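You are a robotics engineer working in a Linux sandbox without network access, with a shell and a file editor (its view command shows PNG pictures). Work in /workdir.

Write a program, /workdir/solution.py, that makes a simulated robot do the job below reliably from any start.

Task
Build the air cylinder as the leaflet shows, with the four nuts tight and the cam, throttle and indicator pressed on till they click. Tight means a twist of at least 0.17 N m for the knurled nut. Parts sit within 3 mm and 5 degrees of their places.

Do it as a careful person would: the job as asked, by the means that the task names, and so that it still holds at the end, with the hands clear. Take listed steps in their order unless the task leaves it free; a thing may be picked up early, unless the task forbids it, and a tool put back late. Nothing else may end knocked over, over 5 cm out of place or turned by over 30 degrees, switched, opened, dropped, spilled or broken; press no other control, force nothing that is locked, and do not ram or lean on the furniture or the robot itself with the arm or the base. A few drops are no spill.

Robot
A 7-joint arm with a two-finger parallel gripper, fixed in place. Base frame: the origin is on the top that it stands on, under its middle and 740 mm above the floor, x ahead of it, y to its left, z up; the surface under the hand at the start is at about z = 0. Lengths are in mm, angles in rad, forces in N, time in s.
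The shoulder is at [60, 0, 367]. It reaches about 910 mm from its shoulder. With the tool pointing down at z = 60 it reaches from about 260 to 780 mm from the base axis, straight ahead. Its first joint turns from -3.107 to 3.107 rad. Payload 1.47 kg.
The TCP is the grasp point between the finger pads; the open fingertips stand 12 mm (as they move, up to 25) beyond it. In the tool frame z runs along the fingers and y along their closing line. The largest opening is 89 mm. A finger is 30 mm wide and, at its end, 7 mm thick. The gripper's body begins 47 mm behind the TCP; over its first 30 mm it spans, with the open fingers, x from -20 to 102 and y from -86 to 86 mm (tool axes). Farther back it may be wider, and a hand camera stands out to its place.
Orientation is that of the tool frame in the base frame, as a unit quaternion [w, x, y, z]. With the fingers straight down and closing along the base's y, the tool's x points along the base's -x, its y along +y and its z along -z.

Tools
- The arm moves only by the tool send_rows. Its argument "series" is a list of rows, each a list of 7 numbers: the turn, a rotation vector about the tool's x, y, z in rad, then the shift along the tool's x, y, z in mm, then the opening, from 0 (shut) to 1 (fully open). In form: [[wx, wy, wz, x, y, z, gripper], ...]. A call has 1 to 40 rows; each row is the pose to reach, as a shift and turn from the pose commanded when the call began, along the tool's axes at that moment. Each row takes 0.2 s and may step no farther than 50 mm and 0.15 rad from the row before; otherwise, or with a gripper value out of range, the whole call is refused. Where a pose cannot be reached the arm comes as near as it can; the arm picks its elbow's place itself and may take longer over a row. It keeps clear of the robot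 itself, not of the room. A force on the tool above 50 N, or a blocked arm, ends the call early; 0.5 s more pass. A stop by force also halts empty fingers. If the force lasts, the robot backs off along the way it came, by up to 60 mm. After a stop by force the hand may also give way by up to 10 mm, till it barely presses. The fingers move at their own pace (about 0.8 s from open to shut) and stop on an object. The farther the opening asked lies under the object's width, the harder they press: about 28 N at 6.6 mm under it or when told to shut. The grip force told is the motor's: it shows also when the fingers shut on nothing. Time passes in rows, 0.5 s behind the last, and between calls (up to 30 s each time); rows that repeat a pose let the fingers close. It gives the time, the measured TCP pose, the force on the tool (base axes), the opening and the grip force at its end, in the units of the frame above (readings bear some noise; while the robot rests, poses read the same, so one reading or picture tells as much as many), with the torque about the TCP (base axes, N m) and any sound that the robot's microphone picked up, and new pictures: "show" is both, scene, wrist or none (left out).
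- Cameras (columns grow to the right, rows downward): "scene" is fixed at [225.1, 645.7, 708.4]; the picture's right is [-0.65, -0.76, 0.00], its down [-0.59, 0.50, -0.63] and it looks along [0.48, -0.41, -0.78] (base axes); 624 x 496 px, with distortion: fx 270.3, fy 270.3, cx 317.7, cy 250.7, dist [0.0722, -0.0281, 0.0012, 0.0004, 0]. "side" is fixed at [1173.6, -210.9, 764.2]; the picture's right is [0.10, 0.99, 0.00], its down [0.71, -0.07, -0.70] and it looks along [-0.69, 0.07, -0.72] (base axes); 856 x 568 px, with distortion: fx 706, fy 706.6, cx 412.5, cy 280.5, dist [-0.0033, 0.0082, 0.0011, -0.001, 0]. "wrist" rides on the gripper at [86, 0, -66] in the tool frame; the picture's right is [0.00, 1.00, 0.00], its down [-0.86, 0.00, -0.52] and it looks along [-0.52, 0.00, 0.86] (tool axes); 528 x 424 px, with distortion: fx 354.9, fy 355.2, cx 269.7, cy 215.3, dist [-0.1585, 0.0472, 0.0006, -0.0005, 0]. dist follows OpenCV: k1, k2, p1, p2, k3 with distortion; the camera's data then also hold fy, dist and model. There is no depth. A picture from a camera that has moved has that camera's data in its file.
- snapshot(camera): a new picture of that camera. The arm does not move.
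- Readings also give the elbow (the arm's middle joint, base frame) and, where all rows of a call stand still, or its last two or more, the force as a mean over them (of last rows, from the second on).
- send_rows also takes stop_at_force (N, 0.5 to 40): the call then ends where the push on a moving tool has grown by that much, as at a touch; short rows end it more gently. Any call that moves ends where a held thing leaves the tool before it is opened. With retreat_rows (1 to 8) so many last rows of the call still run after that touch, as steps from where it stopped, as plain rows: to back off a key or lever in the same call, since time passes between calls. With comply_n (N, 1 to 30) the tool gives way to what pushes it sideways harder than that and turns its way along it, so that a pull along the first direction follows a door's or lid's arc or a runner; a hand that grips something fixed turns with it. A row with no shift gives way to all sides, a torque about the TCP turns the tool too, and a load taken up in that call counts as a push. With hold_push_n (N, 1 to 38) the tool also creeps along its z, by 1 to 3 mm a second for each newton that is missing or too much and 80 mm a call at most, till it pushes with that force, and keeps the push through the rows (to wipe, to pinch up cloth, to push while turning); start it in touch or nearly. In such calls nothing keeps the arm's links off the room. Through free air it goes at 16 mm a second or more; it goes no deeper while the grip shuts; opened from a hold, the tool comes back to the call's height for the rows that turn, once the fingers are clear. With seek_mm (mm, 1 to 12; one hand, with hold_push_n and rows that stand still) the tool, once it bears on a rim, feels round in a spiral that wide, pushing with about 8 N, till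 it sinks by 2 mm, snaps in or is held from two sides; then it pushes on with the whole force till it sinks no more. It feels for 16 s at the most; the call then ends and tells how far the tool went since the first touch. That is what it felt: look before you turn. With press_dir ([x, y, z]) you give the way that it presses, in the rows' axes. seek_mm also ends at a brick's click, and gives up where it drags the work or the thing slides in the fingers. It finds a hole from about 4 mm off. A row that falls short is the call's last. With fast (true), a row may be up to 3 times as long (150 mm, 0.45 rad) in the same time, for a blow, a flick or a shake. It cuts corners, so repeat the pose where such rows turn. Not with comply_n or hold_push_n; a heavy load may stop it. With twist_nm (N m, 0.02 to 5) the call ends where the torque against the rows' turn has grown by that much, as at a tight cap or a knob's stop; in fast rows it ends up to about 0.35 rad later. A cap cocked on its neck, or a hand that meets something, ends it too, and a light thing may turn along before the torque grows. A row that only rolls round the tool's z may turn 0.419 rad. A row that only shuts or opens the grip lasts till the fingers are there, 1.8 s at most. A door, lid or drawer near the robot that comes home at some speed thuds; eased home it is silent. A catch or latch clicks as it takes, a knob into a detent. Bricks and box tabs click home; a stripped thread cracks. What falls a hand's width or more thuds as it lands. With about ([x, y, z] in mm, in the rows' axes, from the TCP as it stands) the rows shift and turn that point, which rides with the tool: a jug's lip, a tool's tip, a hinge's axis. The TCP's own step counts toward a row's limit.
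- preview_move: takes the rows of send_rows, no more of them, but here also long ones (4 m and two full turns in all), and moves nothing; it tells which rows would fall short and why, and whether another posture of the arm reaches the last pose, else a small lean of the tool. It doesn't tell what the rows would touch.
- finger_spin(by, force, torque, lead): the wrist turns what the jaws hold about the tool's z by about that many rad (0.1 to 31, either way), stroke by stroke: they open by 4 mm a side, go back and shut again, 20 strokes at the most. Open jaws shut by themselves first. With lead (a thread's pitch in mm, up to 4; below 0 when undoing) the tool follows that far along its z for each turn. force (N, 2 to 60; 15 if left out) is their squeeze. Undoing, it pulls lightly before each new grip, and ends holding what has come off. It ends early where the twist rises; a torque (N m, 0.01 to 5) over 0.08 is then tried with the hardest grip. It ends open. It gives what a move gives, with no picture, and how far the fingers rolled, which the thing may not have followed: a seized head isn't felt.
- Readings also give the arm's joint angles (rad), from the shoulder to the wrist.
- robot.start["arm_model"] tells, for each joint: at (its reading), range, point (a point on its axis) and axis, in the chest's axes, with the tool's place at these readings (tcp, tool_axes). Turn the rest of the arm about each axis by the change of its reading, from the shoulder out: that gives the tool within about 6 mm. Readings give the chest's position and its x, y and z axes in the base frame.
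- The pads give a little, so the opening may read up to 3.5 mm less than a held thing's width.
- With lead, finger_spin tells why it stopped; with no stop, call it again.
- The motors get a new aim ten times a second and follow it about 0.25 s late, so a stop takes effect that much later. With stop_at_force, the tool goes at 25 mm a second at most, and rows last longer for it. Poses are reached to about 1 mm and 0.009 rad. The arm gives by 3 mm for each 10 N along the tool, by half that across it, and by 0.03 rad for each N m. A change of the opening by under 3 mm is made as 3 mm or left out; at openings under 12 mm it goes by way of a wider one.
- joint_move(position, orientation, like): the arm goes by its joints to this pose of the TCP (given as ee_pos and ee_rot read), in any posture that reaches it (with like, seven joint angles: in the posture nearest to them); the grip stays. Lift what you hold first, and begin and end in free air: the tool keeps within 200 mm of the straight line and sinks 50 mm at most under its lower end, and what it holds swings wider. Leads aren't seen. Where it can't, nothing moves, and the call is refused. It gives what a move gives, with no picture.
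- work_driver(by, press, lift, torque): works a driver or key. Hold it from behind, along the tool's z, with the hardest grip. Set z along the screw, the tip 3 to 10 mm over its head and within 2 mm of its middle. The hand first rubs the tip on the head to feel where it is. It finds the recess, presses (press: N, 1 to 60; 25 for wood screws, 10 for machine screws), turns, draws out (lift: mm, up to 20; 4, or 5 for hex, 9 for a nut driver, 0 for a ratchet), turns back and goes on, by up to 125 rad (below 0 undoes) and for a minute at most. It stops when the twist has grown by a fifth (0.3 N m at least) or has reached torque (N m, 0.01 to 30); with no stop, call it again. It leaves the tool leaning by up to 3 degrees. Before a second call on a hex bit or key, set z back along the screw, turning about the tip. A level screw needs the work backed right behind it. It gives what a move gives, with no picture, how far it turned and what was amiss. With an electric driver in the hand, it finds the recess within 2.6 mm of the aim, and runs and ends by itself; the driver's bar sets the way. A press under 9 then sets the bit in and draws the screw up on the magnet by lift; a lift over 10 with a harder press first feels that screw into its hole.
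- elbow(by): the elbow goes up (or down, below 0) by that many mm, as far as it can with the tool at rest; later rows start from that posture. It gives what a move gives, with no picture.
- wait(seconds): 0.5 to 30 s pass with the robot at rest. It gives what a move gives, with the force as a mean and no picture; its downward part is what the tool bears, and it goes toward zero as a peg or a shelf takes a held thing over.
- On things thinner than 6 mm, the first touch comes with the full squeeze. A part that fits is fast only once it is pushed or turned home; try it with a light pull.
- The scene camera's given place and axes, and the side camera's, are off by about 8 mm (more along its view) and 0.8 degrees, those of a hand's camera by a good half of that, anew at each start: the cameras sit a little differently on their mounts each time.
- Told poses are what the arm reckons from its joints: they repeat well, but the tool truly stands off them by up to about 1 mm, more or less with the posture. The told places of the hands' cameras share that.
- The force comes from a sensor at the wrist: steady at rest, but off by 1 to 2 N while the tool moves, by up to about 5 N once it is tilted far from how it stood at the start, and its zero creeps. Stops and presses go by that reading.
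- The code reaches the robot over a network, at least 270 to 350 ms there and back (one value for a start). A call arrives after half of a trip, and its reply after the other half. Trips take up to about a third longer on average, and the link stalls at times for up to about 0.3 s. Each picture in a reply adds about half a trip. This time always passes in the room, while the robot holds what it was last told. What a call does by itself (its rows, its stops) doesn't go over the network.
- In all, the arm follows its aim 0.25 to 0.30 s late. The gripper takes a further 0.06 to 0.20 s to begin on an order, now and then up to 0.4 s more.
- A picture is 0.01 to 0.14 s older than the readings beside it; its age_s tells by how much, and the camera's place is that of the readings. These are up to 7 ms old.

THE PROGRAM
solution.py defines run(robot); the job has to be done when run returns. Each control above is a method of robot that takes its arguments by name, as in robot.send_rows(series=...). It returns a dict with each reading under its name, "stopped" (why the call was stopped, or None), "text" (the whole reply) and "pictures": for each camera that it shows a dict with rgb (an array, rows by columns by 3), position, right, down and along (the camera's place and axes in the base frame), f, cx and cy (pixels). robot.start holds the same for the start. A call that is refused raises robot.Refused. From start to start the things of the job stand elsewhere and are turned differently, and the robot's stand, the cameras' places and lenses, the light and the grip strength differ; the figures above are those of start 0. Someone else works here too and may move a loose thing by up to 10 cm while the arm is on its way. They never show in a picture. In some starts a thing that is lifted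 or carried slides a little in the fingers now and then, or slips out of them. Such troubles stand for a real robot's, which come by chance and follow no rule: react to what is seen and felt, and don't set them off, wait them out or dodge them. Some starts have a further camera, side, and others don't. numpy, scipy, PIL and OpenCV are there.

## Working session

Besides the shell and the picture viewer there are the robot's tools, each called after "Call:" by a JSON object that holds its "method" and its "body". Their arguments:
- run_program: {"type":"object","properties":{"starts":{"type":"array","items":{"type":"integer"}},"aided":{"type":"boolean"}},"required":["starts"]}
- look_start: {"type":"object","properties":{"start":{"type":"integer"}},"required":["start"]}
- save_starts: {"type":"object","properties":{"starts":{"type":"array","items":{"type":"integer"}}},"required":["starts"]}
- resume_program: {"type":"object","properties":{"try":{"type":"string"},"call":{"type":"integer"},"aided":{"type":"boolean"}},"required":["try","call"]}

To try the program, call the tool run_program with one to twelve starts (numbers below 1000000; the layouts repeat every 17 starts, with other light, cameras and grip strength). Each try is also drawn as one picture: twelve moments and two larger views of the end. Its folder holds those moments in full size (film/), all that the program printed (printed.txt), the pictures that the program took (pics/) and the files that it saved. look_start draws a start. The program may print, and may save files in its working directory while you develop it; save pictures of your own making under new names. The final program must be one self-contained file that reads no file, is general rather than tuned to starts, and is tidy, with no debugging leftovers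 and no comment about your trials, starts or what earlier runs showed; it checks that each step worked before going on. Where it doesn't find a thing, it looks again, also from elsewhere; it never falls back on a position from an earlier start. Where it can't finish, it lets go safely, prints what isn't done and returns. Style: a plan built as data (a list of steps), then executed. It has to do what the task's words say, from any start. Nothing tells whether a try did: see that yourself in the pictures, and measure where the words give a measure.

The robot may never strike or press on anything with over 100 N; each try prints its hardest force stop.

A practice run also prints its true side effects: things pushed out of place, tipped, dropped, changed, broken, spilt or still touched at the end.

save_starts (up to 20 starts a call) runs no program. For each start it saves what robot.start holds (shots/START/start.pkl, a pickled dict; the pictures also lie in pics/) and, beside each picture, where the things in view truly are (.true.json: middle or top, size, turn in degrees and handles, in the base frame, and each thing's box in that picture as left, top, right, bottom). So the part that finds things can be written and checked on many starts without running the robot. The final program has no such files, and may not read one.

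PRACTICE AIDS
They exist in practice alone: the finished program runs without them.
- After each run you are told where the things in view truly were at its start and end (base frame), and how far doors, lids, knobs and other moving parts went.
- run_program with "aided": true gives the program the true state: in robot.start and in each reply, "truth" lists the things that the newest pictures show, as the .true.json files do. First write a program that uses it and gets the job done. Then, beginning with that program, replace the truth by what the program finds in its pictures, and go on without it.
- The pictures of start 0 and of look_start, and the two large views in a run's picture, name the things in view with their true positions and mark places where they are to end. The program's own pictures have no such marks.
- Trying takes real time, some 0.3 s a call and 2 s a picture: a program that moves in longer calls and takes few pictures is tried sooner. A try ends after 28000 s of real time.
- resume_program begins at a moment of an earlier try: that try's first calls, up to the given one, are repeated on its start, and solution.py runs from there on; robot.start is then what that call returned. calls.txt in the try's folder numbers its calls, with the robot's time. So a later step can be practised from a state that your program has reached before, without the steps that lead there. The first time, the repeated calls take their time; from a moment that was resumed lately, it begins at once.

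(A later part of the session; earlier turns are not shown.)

```bash
cd /workdir; cat src/p5_arm.py src/p6_plan.py
```

```text
# ---------------------------------------------------------------- the arm

class Trouble(Exception):
    """A step did not go as it should."""


class Kinematics:
    """Foretells the arm's posture; like the arm itself, it turns the joints as little as it can."""

    LINK = np.vstack([circle(0, 0, -58 * math.cos(a), 58 * math.sin(a), 10) for a in (0.3, 0.9, QUARTER)])

    def __init__(self, start):
        model, chest = start["arm_model"], np.array(start["chest position"])
        self.zero, self.limits = np.array(model["at"]), np.array(model["range"]) + (0.07, -0.07)
        self.limits[3, 0] = 0.45  # short of a straight elbow
        self.points = np.array(model["point"]) + chest
        self.axes = np.array([unit(axis) for axis in model["axis"]])
        self.tool = frame(model["tcp"] + chest, squared_up(model["tool_axes"]))
        self.shoulder = self.points[1] * (1, 1, 0)

    def forward(self, joints):
        """The tool's pose, and a point and the axis of each joint."""
        turn, shift, points, axes = np.eye(3), np.zeros(3), [], []
        for point, axis, angle in zip(self.points, self.axes, joints - self.zero):
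            points.append(turn @ point + shift)
            axes.append(turn @ axis)
            turn = turn @ cv2.Rodrigues(axis * angle)[0]
            shift = points[-1] - turn @ point
        return frame(shift, turn) @ self.tool, np.array(points), np.array(axes)

    def solve(self, pose, joints=None):
        """Joint angles for a pose, near the given ones or with the elbow up; None if out of reach."""
        if joints is None:
            swing = heading(apply(pose, -247 * UP) - self.shoulder)
            joints = np.array([swing, 0.3, 0, 1.7, 0, 1.2, wrap(swing - yaw_and_pitch(pose)[0])])
        for _ in range(25):
            joints = np.clip(joints, *self.limits.T)
            tool, points, axes = self.forward(joints)
            miss = np.r_[pose[:3, 3] - tool[:3, 3], 300 * cv2.Rodrigues(pose[:3, :3] @ tool[:3, :3].T)[0][:, 0]]
            if np.abs(miss).max() < 0.3:
                return joints
            slopes = np.c_[np.cross(axes, tool[:3, 3] - points), 300 * axes].T
            step = slopes.T @ np.linalg.solve(slopes @ slopes.T + 20 * np.eye(6), miss)
            joints = joints + step * min(1, 0.5 / np.abs(step).max())
        return None

    def forearm(self, joints):
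        """Points on the underside of the forearm and the wrist."""
        _, points, axes = self.forward(joints)
        middles = [points[5] - axes[4] * back for back in range(0, 300, 40)] + [points[6] - axes[6] * 97]
        return (np.array(middles)[:, None] + self.LINK).reshape(-1, 3)

    def polar(self, pose):
        """A hand pose as radius, azimuth, height, yaw from the azimuth, and pitch."""
        yaw, pitch = yaw_and_pitch(pose)
        azimuth = heading(pose[:3, 3] - self.shoulder)
        return np.array([apart(pose[:3, 3], self.shoulder), azimuth, pose[2, 3], wrap(yaw - azimuth), pitch])

    def from_polar(self, polar):
        radius, azimuth, height, roll, pitch = polar
        return hand_pose(self.shoulder + radius * toward(azimuth) + height * UP, azimuth + roll, pitch)


class Arm:
    """Moves to poses in the base frame, and keeps the latest readings."""

    def __init__(self, robot):
        self.robot = robot
        self.kinematics = Kinematics(robot.start)
        self.camera = Camera()
        self.clicks = 0
        self.opening = MAX_GAP
        self.read(robot.start)
        self.aim = self.pose    # the pose that the arm was last told

    def read(self, reply):
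        w, x, y, z = reply["ee_rot"]
        self.pose = frame(reply["ee_pos"], Rotation.from_quat([x, y, z, w]).as_matrix())
        self.joints = np.array(reply["joint angles"])
        self.force = np.array(reply["force"])
        self.gap = reply["finger_gap"]
        self.stopped = reply["stopped"] or ""
        self.clicks += any(sound in (reply.get("heard") or "") for sound in ("snap", "click"))

    def command(self, control, **arguments):
        try:
            self.read(control(**arguments))
        except self.robot.Refused as refusal:
            raise Trouble(f"a move was refused: {refusal}") from refusal

    def row(self, pose):
        step = inverse(self.aim) @ pose
        return [*rotvec(step).tolist(), *step[:3, 3].tolist(), self.opening / MAX_GAP]

    def follow(self, poses, opening=None, **options):
        """Pass through poses, one a row. True if nothing stopped the arm."""
        if opening is not None:
            self.opening = min(opening, MAX_GAP)
        for first in range(0, len(poses), 40):
            some = poses[first:first + 40]
            self.command(self.robot.send_rows, series=[self.row(pose) for pose in some], **options)
            aim = frame(some[-1][:3, 3], rotvec(some[-1]))
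            miss = inverse(aim) @ self.pose
            if self.stopped or np.linalg.norm(miss[:3, 3]) > 8 or np.linalg.norm(rotvec(miss)) > 0.08:
                self.aim = self.pose
                return False
            self.aim = blend(aim, self.pose, 0.3) if np.linalg.norm(self.force) < 2.5 else aim
        return True

    def go(self, pose, step=30.0, rest=0, **options):
        """Go straight to a pose."""
        way = inverse(self.aim) @ pose
        count = math.ceil(max(np.linalg.norm(way[:3, 3]) / step, np.linalg.norm(rotvec(way)) / 0.12, 1))
        return self.follow([blend(self.aim, pose, k / count) for k in range(1, count + 1)] + [pose] * rest, **options)

    def roll(self, angle, step=0.4, **options):
        """Turn about the tool's own axis; a positive angle drives a right-hand thread in."""
        angles = np.linspace(0, angle, math.ceil(abs(angle) / step) + 1)
        return self.follow([self.aim @ planar(0, 0, a) for a in angles], **options)

    def jaws(self, opening):
        self.follow([self.aim] * 2, opening)

    def seek(self, width, force):
        """Feel round for the hole under the held part, and push the part down into it."""
        self.command(self.robot.send_rows, series=[self.row(self.aim)] * 5, seek_mm=width, hold_push_n=force,
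                     press_dir=(-self.aim[2, :3]).tolist())
        self.aim = self.pose

    def twist_home(self, torque):
        """Turn what the jaws hold with the hardest grip, and open them. True if it bore the torque."""
        self.command(self.robot.finger_spin, by=1.0, force=28, torque=torque)
        self.aim, self.opening = self.pose, self.gap
        return "torque asked" in self.stopped

    def lift_elbow(self):
        if abs(self.joints[2]) > 0.3:
            self.command(self.robot.elbow, by=300)

    def look(self):
        return self.camera.view(self.robot.snapshot(camera="wrist")["pictures"]["wrist"], self.pose[:3, 3], self.gap)


# ---------------------------------------------------------------- planning moves

PAD_DEPTH = 12          # how far behind the fingertips a part is held, where there is room
SPARE_OPENING = 16
MAX_ROLL = 2.85         # of the hand's yaw from its azimuth
MAX_DROP = 3.5          # from which a part may be let go where the fingers meet the table first
PITCHES = np.radians(np.arange(-45, 91, 7.5))
BENDS = (0.75, 0.52)    # the least bend of the elbow: with room to spare, and if need be


@dataclass(frozen=True)
class Move:
    """One handling of a part: the hand comes down to entry, takes the part at pick and lets it go at place."""
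    pick: np.ndarray
    entry: np.ndarray
    width: float
    opening: float
    held: np.ndarray        # the part's pose in the tool's frame
    place: np.ndarray = None
    final: bool = False

    def points(self, kind):
        """Points on the hand and on the part in it."""
        return np.vstack([hand_points(self.width), apply(self.held, kind.shape.corners)])


def way_in(pick, points):
    """The pose from which the hand gets to pick past the stand's plate, or None."""
    low, high = (PLATE.boxes[0] + (-5, 5)).T
    for back in (0, 25, 50):
        entry = pick @ frame((0, 0, -back))
        way = [blend(pick, entry, k / 4) for k in range(4)] + [raised(entry, rise) for rise in range(0, 110, 12)]
        swept = np.vstack([apply(pose, points) for pose in way])
        if not ((swept > low) & (swept < high)).all(1).any():
            return entry
    return None


def centred(held):
    """A part's pose in the tool's frame once the jaws have lined it up between them."""
    station = held[:3, 3] + held[:3, 2] * ((18 * UP - held[:3, 3]) @ held[:3, 2])
    axis = unit(held[:3, 2] * (1, 0, 1))
    foot = station * (1, 0, 1) - axis * ((station - held[:3, 3]) @ held[:3, 2])
    return frame(foot, np.column_stack([np.cross((0, 1, 0), axis), (0, 1, 0), axis]))


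def placing(held, foot, yaw, lean=0.0):
    """The hand's pose that brings the held part's foot to a place, its axis leaning towards yaw."""
    hand = hand_pose((0, 0, 0), yaw, wrap(math.atan2(held[0, 2], -held[2, 2]) - lean))
    return shifted(hand, foot - (hand @ held)[:3, 3])


class Planner:
    """Finds grasps, places and routes that the arm can reach without touching anything."""

    def __init__(self, arm, table):
        self.arm, self.table, self.kinematics = arm, table, arm.kinematics
        self.bend = BENDS[0]

    def posture(self, pose, terrain, joints=None):
        """The joint angles at a pose, if it is in reach with the forearm clear."""
        joints = self.kinematics.solve(pose, joints)
        if joints is None or abs(joints[4]) > 2.3 or terrain.depth(self.kinematics.forearm(joints)) > -5:
            return None
        return joints

    def reachable(self, pose, terrain):
        """Whether the hand can come down to a pose from above."""
        low = self.posture(pose, terrain) if abs(self.kinematics.polar(pose)[3]) < MAX_ROLL else None
        high = None if low is None else self.posture(raised(pose, 80), terrain, low)
        return high is not None and min(low[3], high[3]) > self.bend

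    def trace(self, poses, joints, terrain):
        """The joint angles after passing through poses, or None if the arm cannot follow them."""
        for pose in poses:
            before, joints = joints, self.posture(pose, terrain, joints)
            if joints is None or np.abs(joints - before).max() > 0.7:
                return None
        return joints

    def course(self, stations, points, floor, step, terrain):
        """Poses that swing from station to station, no higher than it takes to clear the terrain."""
        def spaced(knots, length, angle):
            r, azimuth, z, roll, pitch = np.diff(knots, axis=0).T
            way = np.sqrt(r ** 2 + z ** 2 + (azimuth * np.maximum(knots[1:, 0], knots[:-1, 0])) ** 2)
            ends = np.r_[0, np.cumsum(np.maximum(way / length, np.hypot(azimuth + roll, pitch) / angle) + 1e-6)]
            at = np.linspace(0, ends[-1], math.ceil(ends[-1]) + 1)
            return np.column_stack([np.interp(at, ends, column) for column in knots.T])

        knots = [stations[0]]
        for a, b in itertools.pairwise(stations):
            leg = spaced(np.array([a, b]) * (1, 1, 0, 1, 1), 15, 0.08)
            leg[-1, 2] = b[2]
            knots.extend(leg[1:])
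        knots = np.array(knots)
        heights = []
        for knot in knots:
            there = apply(self.kinematics.from_polar(knot), points)
            heights.append(knot[2] + max(terrain.depth(there) + 15, floor - there[:, 2].min(), 0))
        far = np.abs(np.subtract.outer(range(len(knots)), range(len(knots))))
        knots[:, 2] = np.max(np.array(heights) - 25 * np.maximum(far - 1, 0), axis=1)
        return [self.kinematics.from_polar(knot) for knot in spaced(np.vstack([stations[0], knots]), step, 0.13)[1:]]

    def route(self, start, joints, goal, points, carried=None):
        """Poses from start to goal or to above it, and the joint angles at the end, or None if these are in doubt."""
        terrain = Terrain(self.table.solids(without=carried), 18)
        floor, step = (25, 18) if carried else (145, 40)
        first, last = self.kinematics.polar(start), self.kinematics.polar(goal)
        out, back = (np.array([np.clip(r, 450, 560), azimuth, max(z, 260), roll, 0])
                     for r, azimuth, z, roll, _ in (first, last))
        for between in ([], [out], [back], [out, back]):
            poses = self.course([first, *between, last], points, floor, step, terrain)
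            end = self.trace(poses, joints, terrain)
            if end is not None:
                break
        return poses, end

    def viewpoint(self, target, distance, roll, pitch):
        """A route to where the camera looks at a point, with the hand as near this roll and pitch as can be."""
        terrain = Terrain(self.table.solids(), 18)
        azimuth = heading(target - self.kinematics.shoulder)
        attitudes = itertools.product(np.linspace(-2.7, 2.7, 19), (-0.25, 0, 0.2, 0.4, 0.6))
        for turn, lean in sorted(attitudes, key=lambda one: abs(one[0] - roll) + 3 * abs(one[1] - pitch)):
            hand = hand_pose((0, 0, 0), azimuth + turn, lean)
            pose = shifted(hand, target - apply(hand @ TOLD_MOUNT, UP * distance))
            if terrain.depth(apply(pose, EMPTY_HAND)) < -15 and self.reachable(pose, terrain):
                poses, end = self.route(self.arm.aim, self.arm.joints, pose, EMPTY_HAND)
                if end is not None:
                    return poses
        return None

    def pressing(self, top):
        """The pose at which the tips of the shut fingers stand on a point of the assembly."""
        terrain = Terrain(self.table.solids(), 4)
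        azimuth = heading(top - self.kinematics.shoulder)
        for pitch, roll in itertools.product((0, -0.12, 0.12), sorted(np.arange(-2.6, 2.7, 0.2), key=abs)):
            hand = hand_pose((0, 0, 0), azimuth + roll, pitch)
            pose = shifted(hand, top - apply(hand, UP * fingertips(0)))
            if terrain.depth(apply(raised(pose, 4), hand_points(0))) < 0 and self.reachable(pose, terrain):
                return pose
        raise Trouble("there is no room to press")

    def arrival(self, start, joints, stops, points, carried=None):
        """The joint angles after a route and the way down through stops, or None if the arm cannot get there."""
        poses, end = self.route(start, joints, raised(stops[0], 30), points, carried)
        if end is None:
            return None
        down = [blend(poses[-1], stops[0], k / 4) for k in range(1, 4)] + stops
        return self.trace(down, end, Terrain(self.table.solids(without=carried, assembly=False), 5))

    def grasp(self, part, grip, yaw, pitch, skew, terrain, depth=None):
        """The grasp with this attitude, as deep as the terrain allows or as deep as asked; None if there is no room."""
        along = part.kind.height * abs(math.sin(skew))
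        opening = min(round(grip.width + SPARE_OPENING + along), MAX_GAP)
        tip = fingertips(grip.width)
        hand = hand_pose((0, 0, 0), yaw + skew, pitch)
        corner = apply(hand, (-15 * np.clip(pitch / 0.3, -1, 1), 0, tip))
        inward = apply(hand, (0, 0, tip - (depth or PAD_DEPTH))) - corner
        station = apply(part.pose, UP * grip.station)
        for contact in [inward[2]] if depth else np.arange(inward[2], 4.5, -1.0):
            pick = shifted(hand, station - corner - inward * contact / inward[2])
            short = terrain.depth(apply(pick, hand_points(opening, grip.width))) + 1.5
            if short <= 0:
                entry = way_in(pick, hand_points(opening, grip.width))
                lined_up = frame(station) @ planar(0, 0, skew) @ frame(-station) @ part.pose
                return None if entry is None else Move(pick, entry, grip.width, opening, inverse(pick) @ lined_up)
            if contact - short < 4.5:
                break
        return None

    def attitudes(self, part, final):
        """The grips, yaws, pitches and skews that a part may be taken with, the plainest first."""
        azimuth, square = self.kinematics.polar(part.pose)[1], part.kind.shape.boxes.size
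        if part.lying:
            ways = [(heading(part.pose[:3, 2]) + turn, skew) for turn in (0, math.pi)
                    for skew in ([0] if final or square else [0, 0.3, -0.3, 0.6, -0.6])]
        elif square:
            ways = [(heading(part.pose[:3, 0]) + k * QUARTER, 0) for k in range(4)]
        else:
            ways = [(azimuth + roll, 0) for roll in np.linspace(-2.7, 2.7, 19)]
        best_pitch, options = 1.0 if part.lying and final else 0.0, []
        for (rank, grip), (yaw, skew), pitch in itertools.product(enumerate(part.kind.grips), ways, PITCHES):
            cost = abs(pitch - best_pitch) + 0.25 * abs(wrap(yaw - azimuth)) + 2 * abs(skew) + 0.4 * rank
            options.append((cost, grip, yaw, pitch, skew))
        return [option[1:] for option in sorted(options, key=lambda option: option[0])]

    def grasps(self, part, final, terrain):
        """The grasps of a part for which there is room, but for those that have failed."""
        for grip, yaw, pitch, skew in self.attitudes(part, final):
            if not final or part.kind.tips is None:
                move = self.grasp(part, grip, yaw, pitch, skew, terrain)
            elif not pitch and grip is part.kind.grips[0] and tilt_of(part.pose) < 0.2:
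                move = self.grasp(part, Grip(part.kind.tips + 5, grip.width), yaw, 0, 0, terrain, depth=5)
            else:
                continue
            if move and not any(alike(move.pick, pick) for pick in part.failed):
                yield move

    def seatings(self, part, move, step):
        """The poses from which the hand can set the held part in its place."""
        base = self.table.base
        foot = apply(base, (*step.at, step.release))
        if part.kind.tips is None:
            terrain = Terrain(self.table.solids(without=part), 2)
            yaws = heading(-base[:3, 1]) + np.array(sorted(np.arange(-12, 12) * math.pi / 12, key=abs))
        else:  # the upright hand passes between the rods
            terrain = Terrain(self.table.solids(without=part, assembly=False), 5)
            azimuth = self.kinematics.polar(base)[1]
            yaws = sorted(heading(base[:3, 0]) + np.arange(4) * QUARTER, key=lambda yaw: abs(wrap(yaw - azimuth)))
        for yaw in yaws:
            place = placing(move.held, foot, yaw)
            points = apply(place, hand_points(move.width + 8, move.width))
            if terrain.depth(points) < 0 and self.reachable(place, terrain):
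                yield place

    def free_spots(self, part):
        """Clear places well within reach, the nearest to the part and the base first."""
        terrain = Terrain(self.table.solids(without=part), 62)
        spots = np.array([self.kinematics.shoulder + radius * toward(azimuth)
                          for radius in range(380, 690, 30) for azimuth in np.arange(-1.5, 1.5, 0.06)])
        spots = [spot for spot in spots[terrain.height(spots) == 0] if self.table.inside(spot) > 75]
        chosen = []
        for spot in sorted(spots, key=lambda spot: apart(spot, part.middle) + 0.5 * apart(spot, self.table.base[:3, 3])):
            if all(apart(spot, other) > 55 for other in chosen):
                chosen.append(spot)
        return chosen[:10]

    def restings(self, part, move, tilt, spots):
        """The poses from which the hand can leave the held part on the table at a tilt."""
        points, ways = hand_points(move.opening, move.width), []
        for lean in {tilt, -tilt}:
            hand = placing(move.held, part.kind.resting((0, 0, 0), 0, lean)[:3, 3], 0, lean)
            drop = max(1.5 - apply(hand, points)[:, 2].min(), 0)
            if drop < MAX_DROP:
                ways.append(raised(hand, drop))
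        terrain = Terrain(self.table.solids(without=part), 8) if ways else None
        for spot, roll, hand in itertools.product(spots, sorted(np.arange(-2.5, 2.6, 0.5), key=abs), ways):
            place = planar(*spot[:2], heading(spot - self.kinematics.shoulder) + roll) @ hand
            if terrain.depth(apply(place, points)) < -1 and self.reachable(place, terrain):
                yield place

    def moves(self, part, step, tilt):
        """For each grasp in reach, the poses that bring the part to its place or, given a tilt, to a free spot."""
        terrain, final = Terrain(self.table.solids(plate=False), 3), tilt is None
        spots, known = None if final else self.free_spots(part), {}
        for move in self.grasps(part, final, terrain):
            hold = tuple(move.held[[0, 2], 2:].round(1).ravel())
            if hold not in known:
                known[hold] = self.seatings(part, move, step) if final else self.restings(part, move, tilt, spots)
            known[hold], places, trial = itertools.tee(known[hold], 3)
            if (next(trial, None) is not None and self.reachable(move.entry, terrain)
                    and self.posture(move.pick, terrain) is not None):
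                yield replace(move, final=final), places

    def best_move(self, part, step, stages, start, joints):
        """A move to the earliest stage that can be reached and from which an earlier one can; None if there is none."""
        dead_ends = []

        def leads_on(pose, place, joints, earlier):
            if any(alike(pose, other) for other in dead_ends):
                return False
            before, part.pose = part.pose, pose
            onward = self.best_move(part, step, earlier, place, joints)
            part.pose = before
            dead_ends.append(pose)
            return onward is not None

        for k, tilt in enumerate(stages):
            for move, places in itertools.islice(self.moves(part, step, tilt), 12):
                at_pick = self.arrival(start, joints, [move.entry, move.pick], EMPTY_HAND)
                for place in itertools.islice(places, 0 if at_pick is None else 20 if tilt else 5):
                    at_place = self.arrival(move.entry, at_pick, [place], move.points(part.kind), part)
                    if at_place is not None and (
                            move.final or leads_on(rested(part.kind, place @ move.held), place, at_place, stages[:k])):
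                        return replace(move, place=place)
        return None

    def next_move(self, part, step):
        """The best move towards a part's place: straight there, else stood upright or laid down to be taken anew."""
        lying = math.radians(min(part.kind.tilts, key=lambda tilt: abs(tilt - 90)))
        stages = (None, lying) if part.kind.tips is None else (None, 0.0, lying)
        for bend in BENDS:
            self.bend = bend
            move = self.best_move(part, step, stages, self.arm.aim, self.arm.joints)
            if move:
                return move
        part.failed.clear()
        raise Trouble(f"there is no way to take the {part.name}")
```

```bash
cd /workdir; cat src/p8_job.py
```

```text
# ---------------------------------------------------------------- the job

TRIES = 5               # of one step
HANDLINGS = 7           # how often a part is reached for in one try
NUT_TIPS = 124.5        # the height of the fingertips round a nut
NUT_OPENING = 26.5      # that lets the fingers swing past the cap's boss
NUT_SWING = 2.6         # of the hand, either way from its azimuth
NUT_ROUNDS = 4
NUT_GIVE = 0.35         # a nut that turns farther than this till it meets the cap was loose
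SEATED, TIGHT = 0.13, 0.25      # twists; 0.17 is asked for


class Job:
    """The actions that the plan is made of. Each checks its own outcome and raises Trouble if that is amiss."""

    def __init__(self, robot):
        self.arm = Arm(robot)
        self.table = Table()
        self.planner = Planner(self.arm, self.table)
        self.lookout = Lookout(self.arm, self.table, self.planner)
        self.part = self.move = None    # what the hand holds, and how

    # ---- moving

    def check(self, arrived=True):
        """After a move: the held part is still there, and the arm got where it should."""
        if self.part and ("left the tool" in self.arm.stopped or self.arm.gap < self.move.width - 5):
            part, self.part = self.part, None
            part.pose, part.lost = self.arm.pose @ self.move.held, True
            raise Trouble(f"the {part.name} slipped out")
        if not arrived:
            raise Trouble(f"the arm did not get there: {self.arm.stopped or 'it fell short'}")

    def travel(self, goal, opening=None):
        """Go to a pose, or as near above it as is clear of things."""
        points = self.move.points(self.part.kind) if self.part else EMPTY_HAND
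        poses, _ = self.planner.route(self.arm.aim, self.arm.joints, goal, points, self.part)
        self.check(self.arm.follow(poses, opening))

    def feel(self, goal, force=5, step=5.0):
        """Go gently towards a pose. True if nothing was touched on the way."""
        free = self.arm.go(goal, step, rest=1, stop_at_force=force)
        self.check()
        return free

    def rise(self):
        """Lift the hand straight up till its fingers are above all that stands near."""
        depth = Terrain(self.table.solids(), 10).depth(apply(self.arm.aim, EMPTY_HAND))
        self.check(self.arm.go(raised(self.arm.aim, np.clip(depth + 15, 20, 120)), 12))

    def settle(self):
        """Bring the arm from any posture to the middle, with the camera outwards and the elbow up."""
        arm = self.arm
        _, azimuth, height, roll, _ = arm.kinematics.polar(arm.aim)
        roll = min((roll + k * math.tau for k in (-1, 0, 1)), key=lambda turn: abs(turn + arm.joints[6]))
        arm.go(raised(arm.aim, 400 - height), opening=MAX_GAP)
        start, end = arm.aim[:3, 3], np.array([660 if arm.joints[1] > 0 else 400, 0, 400])
        arm.follow([hand_pose(start + (end - start) * share, (azimuth + roll) * (1 - share))
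                    for share in np.linspace(0, 1, 31)[1:]])
        arm.lift_elbow()
        arm.lift_elbow()

    # ---- handling

    def take(self, part, move):
        """Pick a part up. False if that did not come off, so that it has to be looked at and planned anew."""
        arm, planned = self.arm, part.pose
        part.failed.append(move.pick)
        self.travel(raised(move.entry, 60), MAX_GAP)
        if not self.lookout.spot(part, 3.0):
            return False
        change = part.pose @ inverse(planned)
        if not alike(change @ move.pick, move.pick, 6, 0.15):
            part.failed.pop()
            return False
        move = replace(move, pick=change @ move.pick, entry=change @ move.entry)
        arm.jaws(move.opening)
        if self.feel(move.entry) and (alike(move.entry, move.pick) or self.feel(move.pick)) and self.lookout.spot(part, 2.0):
            held = centred(inverse(arm.pose) @ part.pose)
            arm.jaws(0)
            note("H", held[:3, 3], move.held[:3, 3], arm.gap)  # DEV
            if abs(arm.gap - move.width + 1) < 3.5:
                self.part, self.move = part, replace(move, held=held)
                part.failed.clear()
                if self.feel(raised(move.pick, 8), 12):
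                    self.check(arm.go(raised(move.entry, 22), 8))
                    self.move = replace(self.move, held=self.lookout.track_held(arm.look(), part.kind, self.move))
                    return True
                self.part = None
            arm.jaws(move.opening)
        note("not taken", arm.stopped, arm.gap)  # DEV
        part.lost = True
        arm.go(arm.aim @ inverse(move.pick) @ move.entry, 10)
        self.rise()
        return False

    def put_down(self, place):
        """Leave the held part on the table."""
        self.travel(raised(place, 20))
        if self.feel(raised(place, 5)):
            self.feel(raised(place, -2.5), 3, 1.5)
        part, self.part = self.part, None
        part.pose = rested(part.kind, self.arm.pose @ self.move.held)
        self.arm.jaws(self.move.opening)
        self.rise()

    def insert(self, step):
        """Lower the held part into its place, feeling round for the way in where it catches."""
        arm, table, lookout, kind = self.arm, self.table, self.lookout, self.part.kind
        yaw = yaw_and_pitch(self.move.place)[0] - heading(table.base[:3, 0])

        def at(height):
            return placing(self.move.held, apply(table.base, (*step.at, height)), heading(table.base[:3, 0]) + yaw)

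        def level():
            return (arm.pose @ self.move.held)[2, 3]

        self.travel(at(step.entry + 20))
        for width in (4, 6, 6):
            self.feel(at(step.entry + 9))
            view = arm.look()
            self.move = replace(self.move, held=lookout.track_held(view, kind, self.move))
            if not lookout.track_base(view, [(kind.shape, view.tool @ self.move.held)]):
                raise Trouble("the base is not where it was")
            if self.feel(at(step.entry + 2.5), 5, 4):
                self.feel(at(step.release - 2), 3.5, 2)
            note("probe", apply(inverse(table.base), (arm.pose @ self.move.held)[:3, 3]), arm.force)  # DEV
            if level() > step.release + 1.8:
                arm.seek(width, 8)
                note("seek", apply(inverse(table.base), (arm.pose @ self.move.held)[:3, 3]), arm.force, arm.stopped)  # DEV
                self.check()
            if level() < step.release + 1.8:
                return
            self.check(arm.go(raised(arm.aim, step.entry + 12 - level()), 5))
        raise Trouble(f"the {step.name} does not go in")

    def bring(self, step):
        """Take a step's part, by way of the table where one grasp does not do, and lower it into its place."""
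        for _ in range(HANDLINGS):
            part = self.lookout.locate(step.name)
            self.arm.lift_elbow()
            move = self.planner.next_move(part, step)
            note("move", step.name, self.arm.kinematics.polar(move.pick), self.arm.kinematics.polar(move.place), move.final)  # DEV
            if not self.take(part, move):
                continue
            if move.final:
                self.insert(step)
                self.part = None
                self.table.build(part, step)
                return
            self.put_down(move.place)
        raise Trouble(f"the {step.name} cannot be taken up rightly")

    def let_go(self, spare):
        self.arm.jaws(self.arm.gap + spare)
        self.rise()

    def confirm(self, step):
        """See that a step's part sits in its place."""
        views = itertools.chain([self.arm.look()], self.lookout.views_of_seat(step))
        if not self.lookout.is_seated(step, views, 0.36):
            self.table.unbuild(step)
            raise Trouble(f"the {step.name} is not in its place")

    # ---- nuts

    def round_nut(self, rod, roll):
        """The hand's pose round a nut that is on its rod."""
        middle = apply(self.table.base, (*rod, NUT_TIPS + fingertips(KINDS["nut"].grips[0].width)))
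        return hand_pose(middle, heading(middle - self.arm.kinematics.shoulder) + roll)

    def reach_nut(self, rod):
        """Bring the open fingers round a nut, at the sides where there is most room. Gives the hand's roll."""
        outward = heading(apply(self.table.base, (*rod, 0)) - self.table.base[:3, 3])
        roll = (outward - self.arm.kinematics.polar(self.table.base)[1] + 0.5 + QUARTER) % math.pi - QUARTER
        self.travel(raised(self.round_nut(rod, roll), 25), NUT_OPENING + 6)
        self.lookout.track_base(self.arm.look())
        if not self.feel(self.round_nut(rod, roll)):
            raise Trouble("the hand does not get round the nut")
        return roll

    def run_down(self, rod, most, rolls, speed):
        """Turn the nut between the fingers in strokes between two rolls of the hand, till it meets the cap.

        Tells how far it went, which is most at the most.
        """
        arm, turned = self.arm, 0.0
        while True:
            before = arm.kinematics.polar(arm.aim)[3]
            arm.jaws(0)
            if abs(arm.gap - KINDS["nut"].grips[0].width + 1) > 3.5:
                raise Trouble("there is no nut between the fingers")
            seated = not arm.roll(min(before - rolls[1], most - turned), speed, twist_nm=SEATED)
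            after = arm.kinematics.polar(arm.aim)[3]
            turned += before - after
            note("stroke", round(turned, 2), arm.force, arm.gap, arm.stopped[:25])  # DEV
            if seated or turned > most - 0.1:
                return turned
            arm.roll(after - rolls[0], opening=NUT_OPENING)
            arm.go(self.round_nut(rod, rolls[0]), 3)

    def tighten_nut(self, rod):
        """Turn a nut till it bears the full twist. True if it does and was no longer loose."""
        roll = self.reach_nut(rod)
        turned = self.run_down(rod, 12, (roll, roll - 1), 0.1)
        if turned > NUT_GIVE:
            self.arm.jaws(NUT_OPENING)
            self.arm.go(self.round_nut(rod, roll))
        tight = self.arm.twist_home(TIGHT)
        note("twist", rod, turned, self.arm.stopped, self.arm.gap)  # DEV
        self.rise()
        return tight and turned < NUT_GIVE

    # ---- the actions of the plan

    def survey(self, step):
        self.settle()
        self.lookout.survey()

    def set_in(self, step):
        if step not in self.table.built:
            self.bring(step)
            self.let_go(12)
        self.confirm(step)

    def screw_on(self, step):
        if step in self.table.built:
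            self.reach_nut(step.at)
        else:
            self.bring(step)
        self.run_down(step.at, step.turn, (NUT_SWING, -NUT_SWING), 0.4)
        self.let_go(5)
        self.confirm(step)

    def tighten(self, step):
        """Tighten the nuts crosswise, so that the cap stays level, till a further round finds them all tight."""
        for number in range(NUT_ROUNDS):
            held = [self.tighten_nut(rod) for rod in RODS]
            if number and all(held):
                return
        raise Trouble("the nuts do not stay tight")

    def press_on(self, step):
        """Set a part in and press it home with the shut fingers, till it clicks."""
        arm = self.arm
        if step not in self.table.built:
            self.bring(step)
            self.let_go(12)
        touch = self.planner.pressing(apply(self.table.base @ step.seat, UP * KINDS[step.name].height))
        self.travel(raised(touch, 15), 0)
        if self.feel(raised(touch, -4), 4, 2):
            self.table.unbuild(step)
            raise Trouble(f"the {step.name} is not in its place")
        note("touch", arm.pose[2, 3] - touch[2, 3], arm.force)  # DEV
        for force in (28, 36):
            arm.go(raised(arm.aim, -22), 1, stop_at_force=force)
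            note("pressed", arm.pose[2, 3] - touch[2, 3], arm.force, arm.clicks)  # DEV
            arm.go(raised(touch, 2), 3)
            if arm.clicks:
                break
        self.rise()
        if not arm.clicks:
            raise Trouble(f"the {step.name} does not click")
        self.confirm(step)

    def stand_back(self, step):
        """Move the hand clear, and see that the parts that show from outside are still in their places."""
        views = list(self.lookout.views_of(apply(self.table.base, (0, -15, 100)), 280, SIDES[::2]))
        self.check(self.arm.go(raised(self.arm.aim, 40)))
        outside = [done for done in self.table.built if done.home > 90 or done.at in PORTS]
        missing = [done.name for done in outside if not self.lookout.is_seated(done, views, 0.3)]
        if missing:
            raise Trouble(f"not seen in place: {', '.join(missing)}")

    # ---- trouble

    def clear_hand(self):
        """Put back what the hand holds, and lift the hand clear."""
        if self.part:
            self.put_down(raised(self.move.entry, self.move.pick[2, 3] - self.move.entry[2, 3]))
        else:
            self.let_go(8)

    def recover(self, step):
        """Clear the hand, make sure of the base, and see whether a lost part has fallen into its place."""
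        table = self.table
        self.clear_hand()
        if step.action is Job.survey:
            return
        self.lookout.refind_base()
        for part in table.loose:
            if part.lost and part.name == step.name and apart(part.middle, (table.base @ step.seat)[:3, 3]) < 30:
                if self.lookout.is_seated(step, self.lookout.views_of_seat(step), 0.5, (0, 3, 6)):
                    table.build(part, step)
                    return

    def perform(self, step):
        """Do a step, trying again after trouble. Gives None once it is done, else what went wrong last."""
        trouble, self.arm.clicks = None, 0
        for _ in range(TRIES):
            try:
                if trouble:
                    self.recover(step)
                step.action(self, step)
                return None
            except Trouble as error:
                trouble = error
                note("TROUBLE", trouble)  # DEV
        return trouble


# ---------------------------------------------------------------- the plan

@dataclass(frozen=True)
class Step:
    """One thing to do. Places are in the frame of the base, and heights are those of the part's foot."""
    action: object
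    name: str
    at: tuple = AXIS
    entry: float = 0        # where the part first meets the assembly
    release: float = 0      # where the hand has done lowering it
    home: float = 0
    turn: float = 0         # how far a nut is run down at the most
    needed: bool = True     # by the steps that follow

    @property
    def seat(self):
        return planar(*self.at, 0, self.home)

    def __str__(self):
        return f"{self.action.__name__.replace('_', ' ')}: {self.name}"


PLAN = [
    Step(Job.survey, "table"),
    Step(Job.set_in, "barrel", AXIS, 35, 30, 30),
    Step(Job.set_in, "piston", AXIS, 100, 35, 35),
    Step(Job.set_in, "sleeve", AXIS, 163, 97, 51),
    Step(Job.set_in, "spring", AXIS, 163, 78, 51),
    Step(Job.set_in, "cap", AXIS, 163, 95, 95),
    # The first nut stops just short of the cap, which it would tip if it bore on it alone.
    Step(Job.screw_on, "nut", RODS[0], ROD_TOP, 120, 114, turn=35.5),
    *(Step(Job.screw_on, "nut", rod, ROD_TOP, 120, 114, turn=50) for rod in RODS[1:]),
    Step(Job.tighten, "nuts"),
    Step(Job.set_in, "bush", AXIS, 163, 116, 116),
    Step(Job.press_on, "cam", AXIS, 163, 154, 153, needed=False),
    Step(Job.press_on, "throttle", THROTTLE_PORT, PORT_TOP, 37, 32, needed=False),
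    Step(Job.press_on, "indicator", INDICATOR_PORT, PORT_TOP, 37, 32, needed=False),
    Step(Job.stand_back, "cylinder"),
]


def run(robot):
    job, undone = Job(robot), list(PLAN)
    for step in PLAN:
        trouble = job.perform(step)
        note("DONE", str(step), trouble)  # DEV
        if trouble is None:
            undone.remove(step)
            continue
        print(f"Gave up on '{step}': {trouble}.")
        for _ in range(2):
            with contextlib.suppress(Trouble):
                job.clear_hand()
        if step.needed:
            break
    print("Not done: " + "; ".join(map(str, undone)) if undone else "The air cylinder is built.")
```

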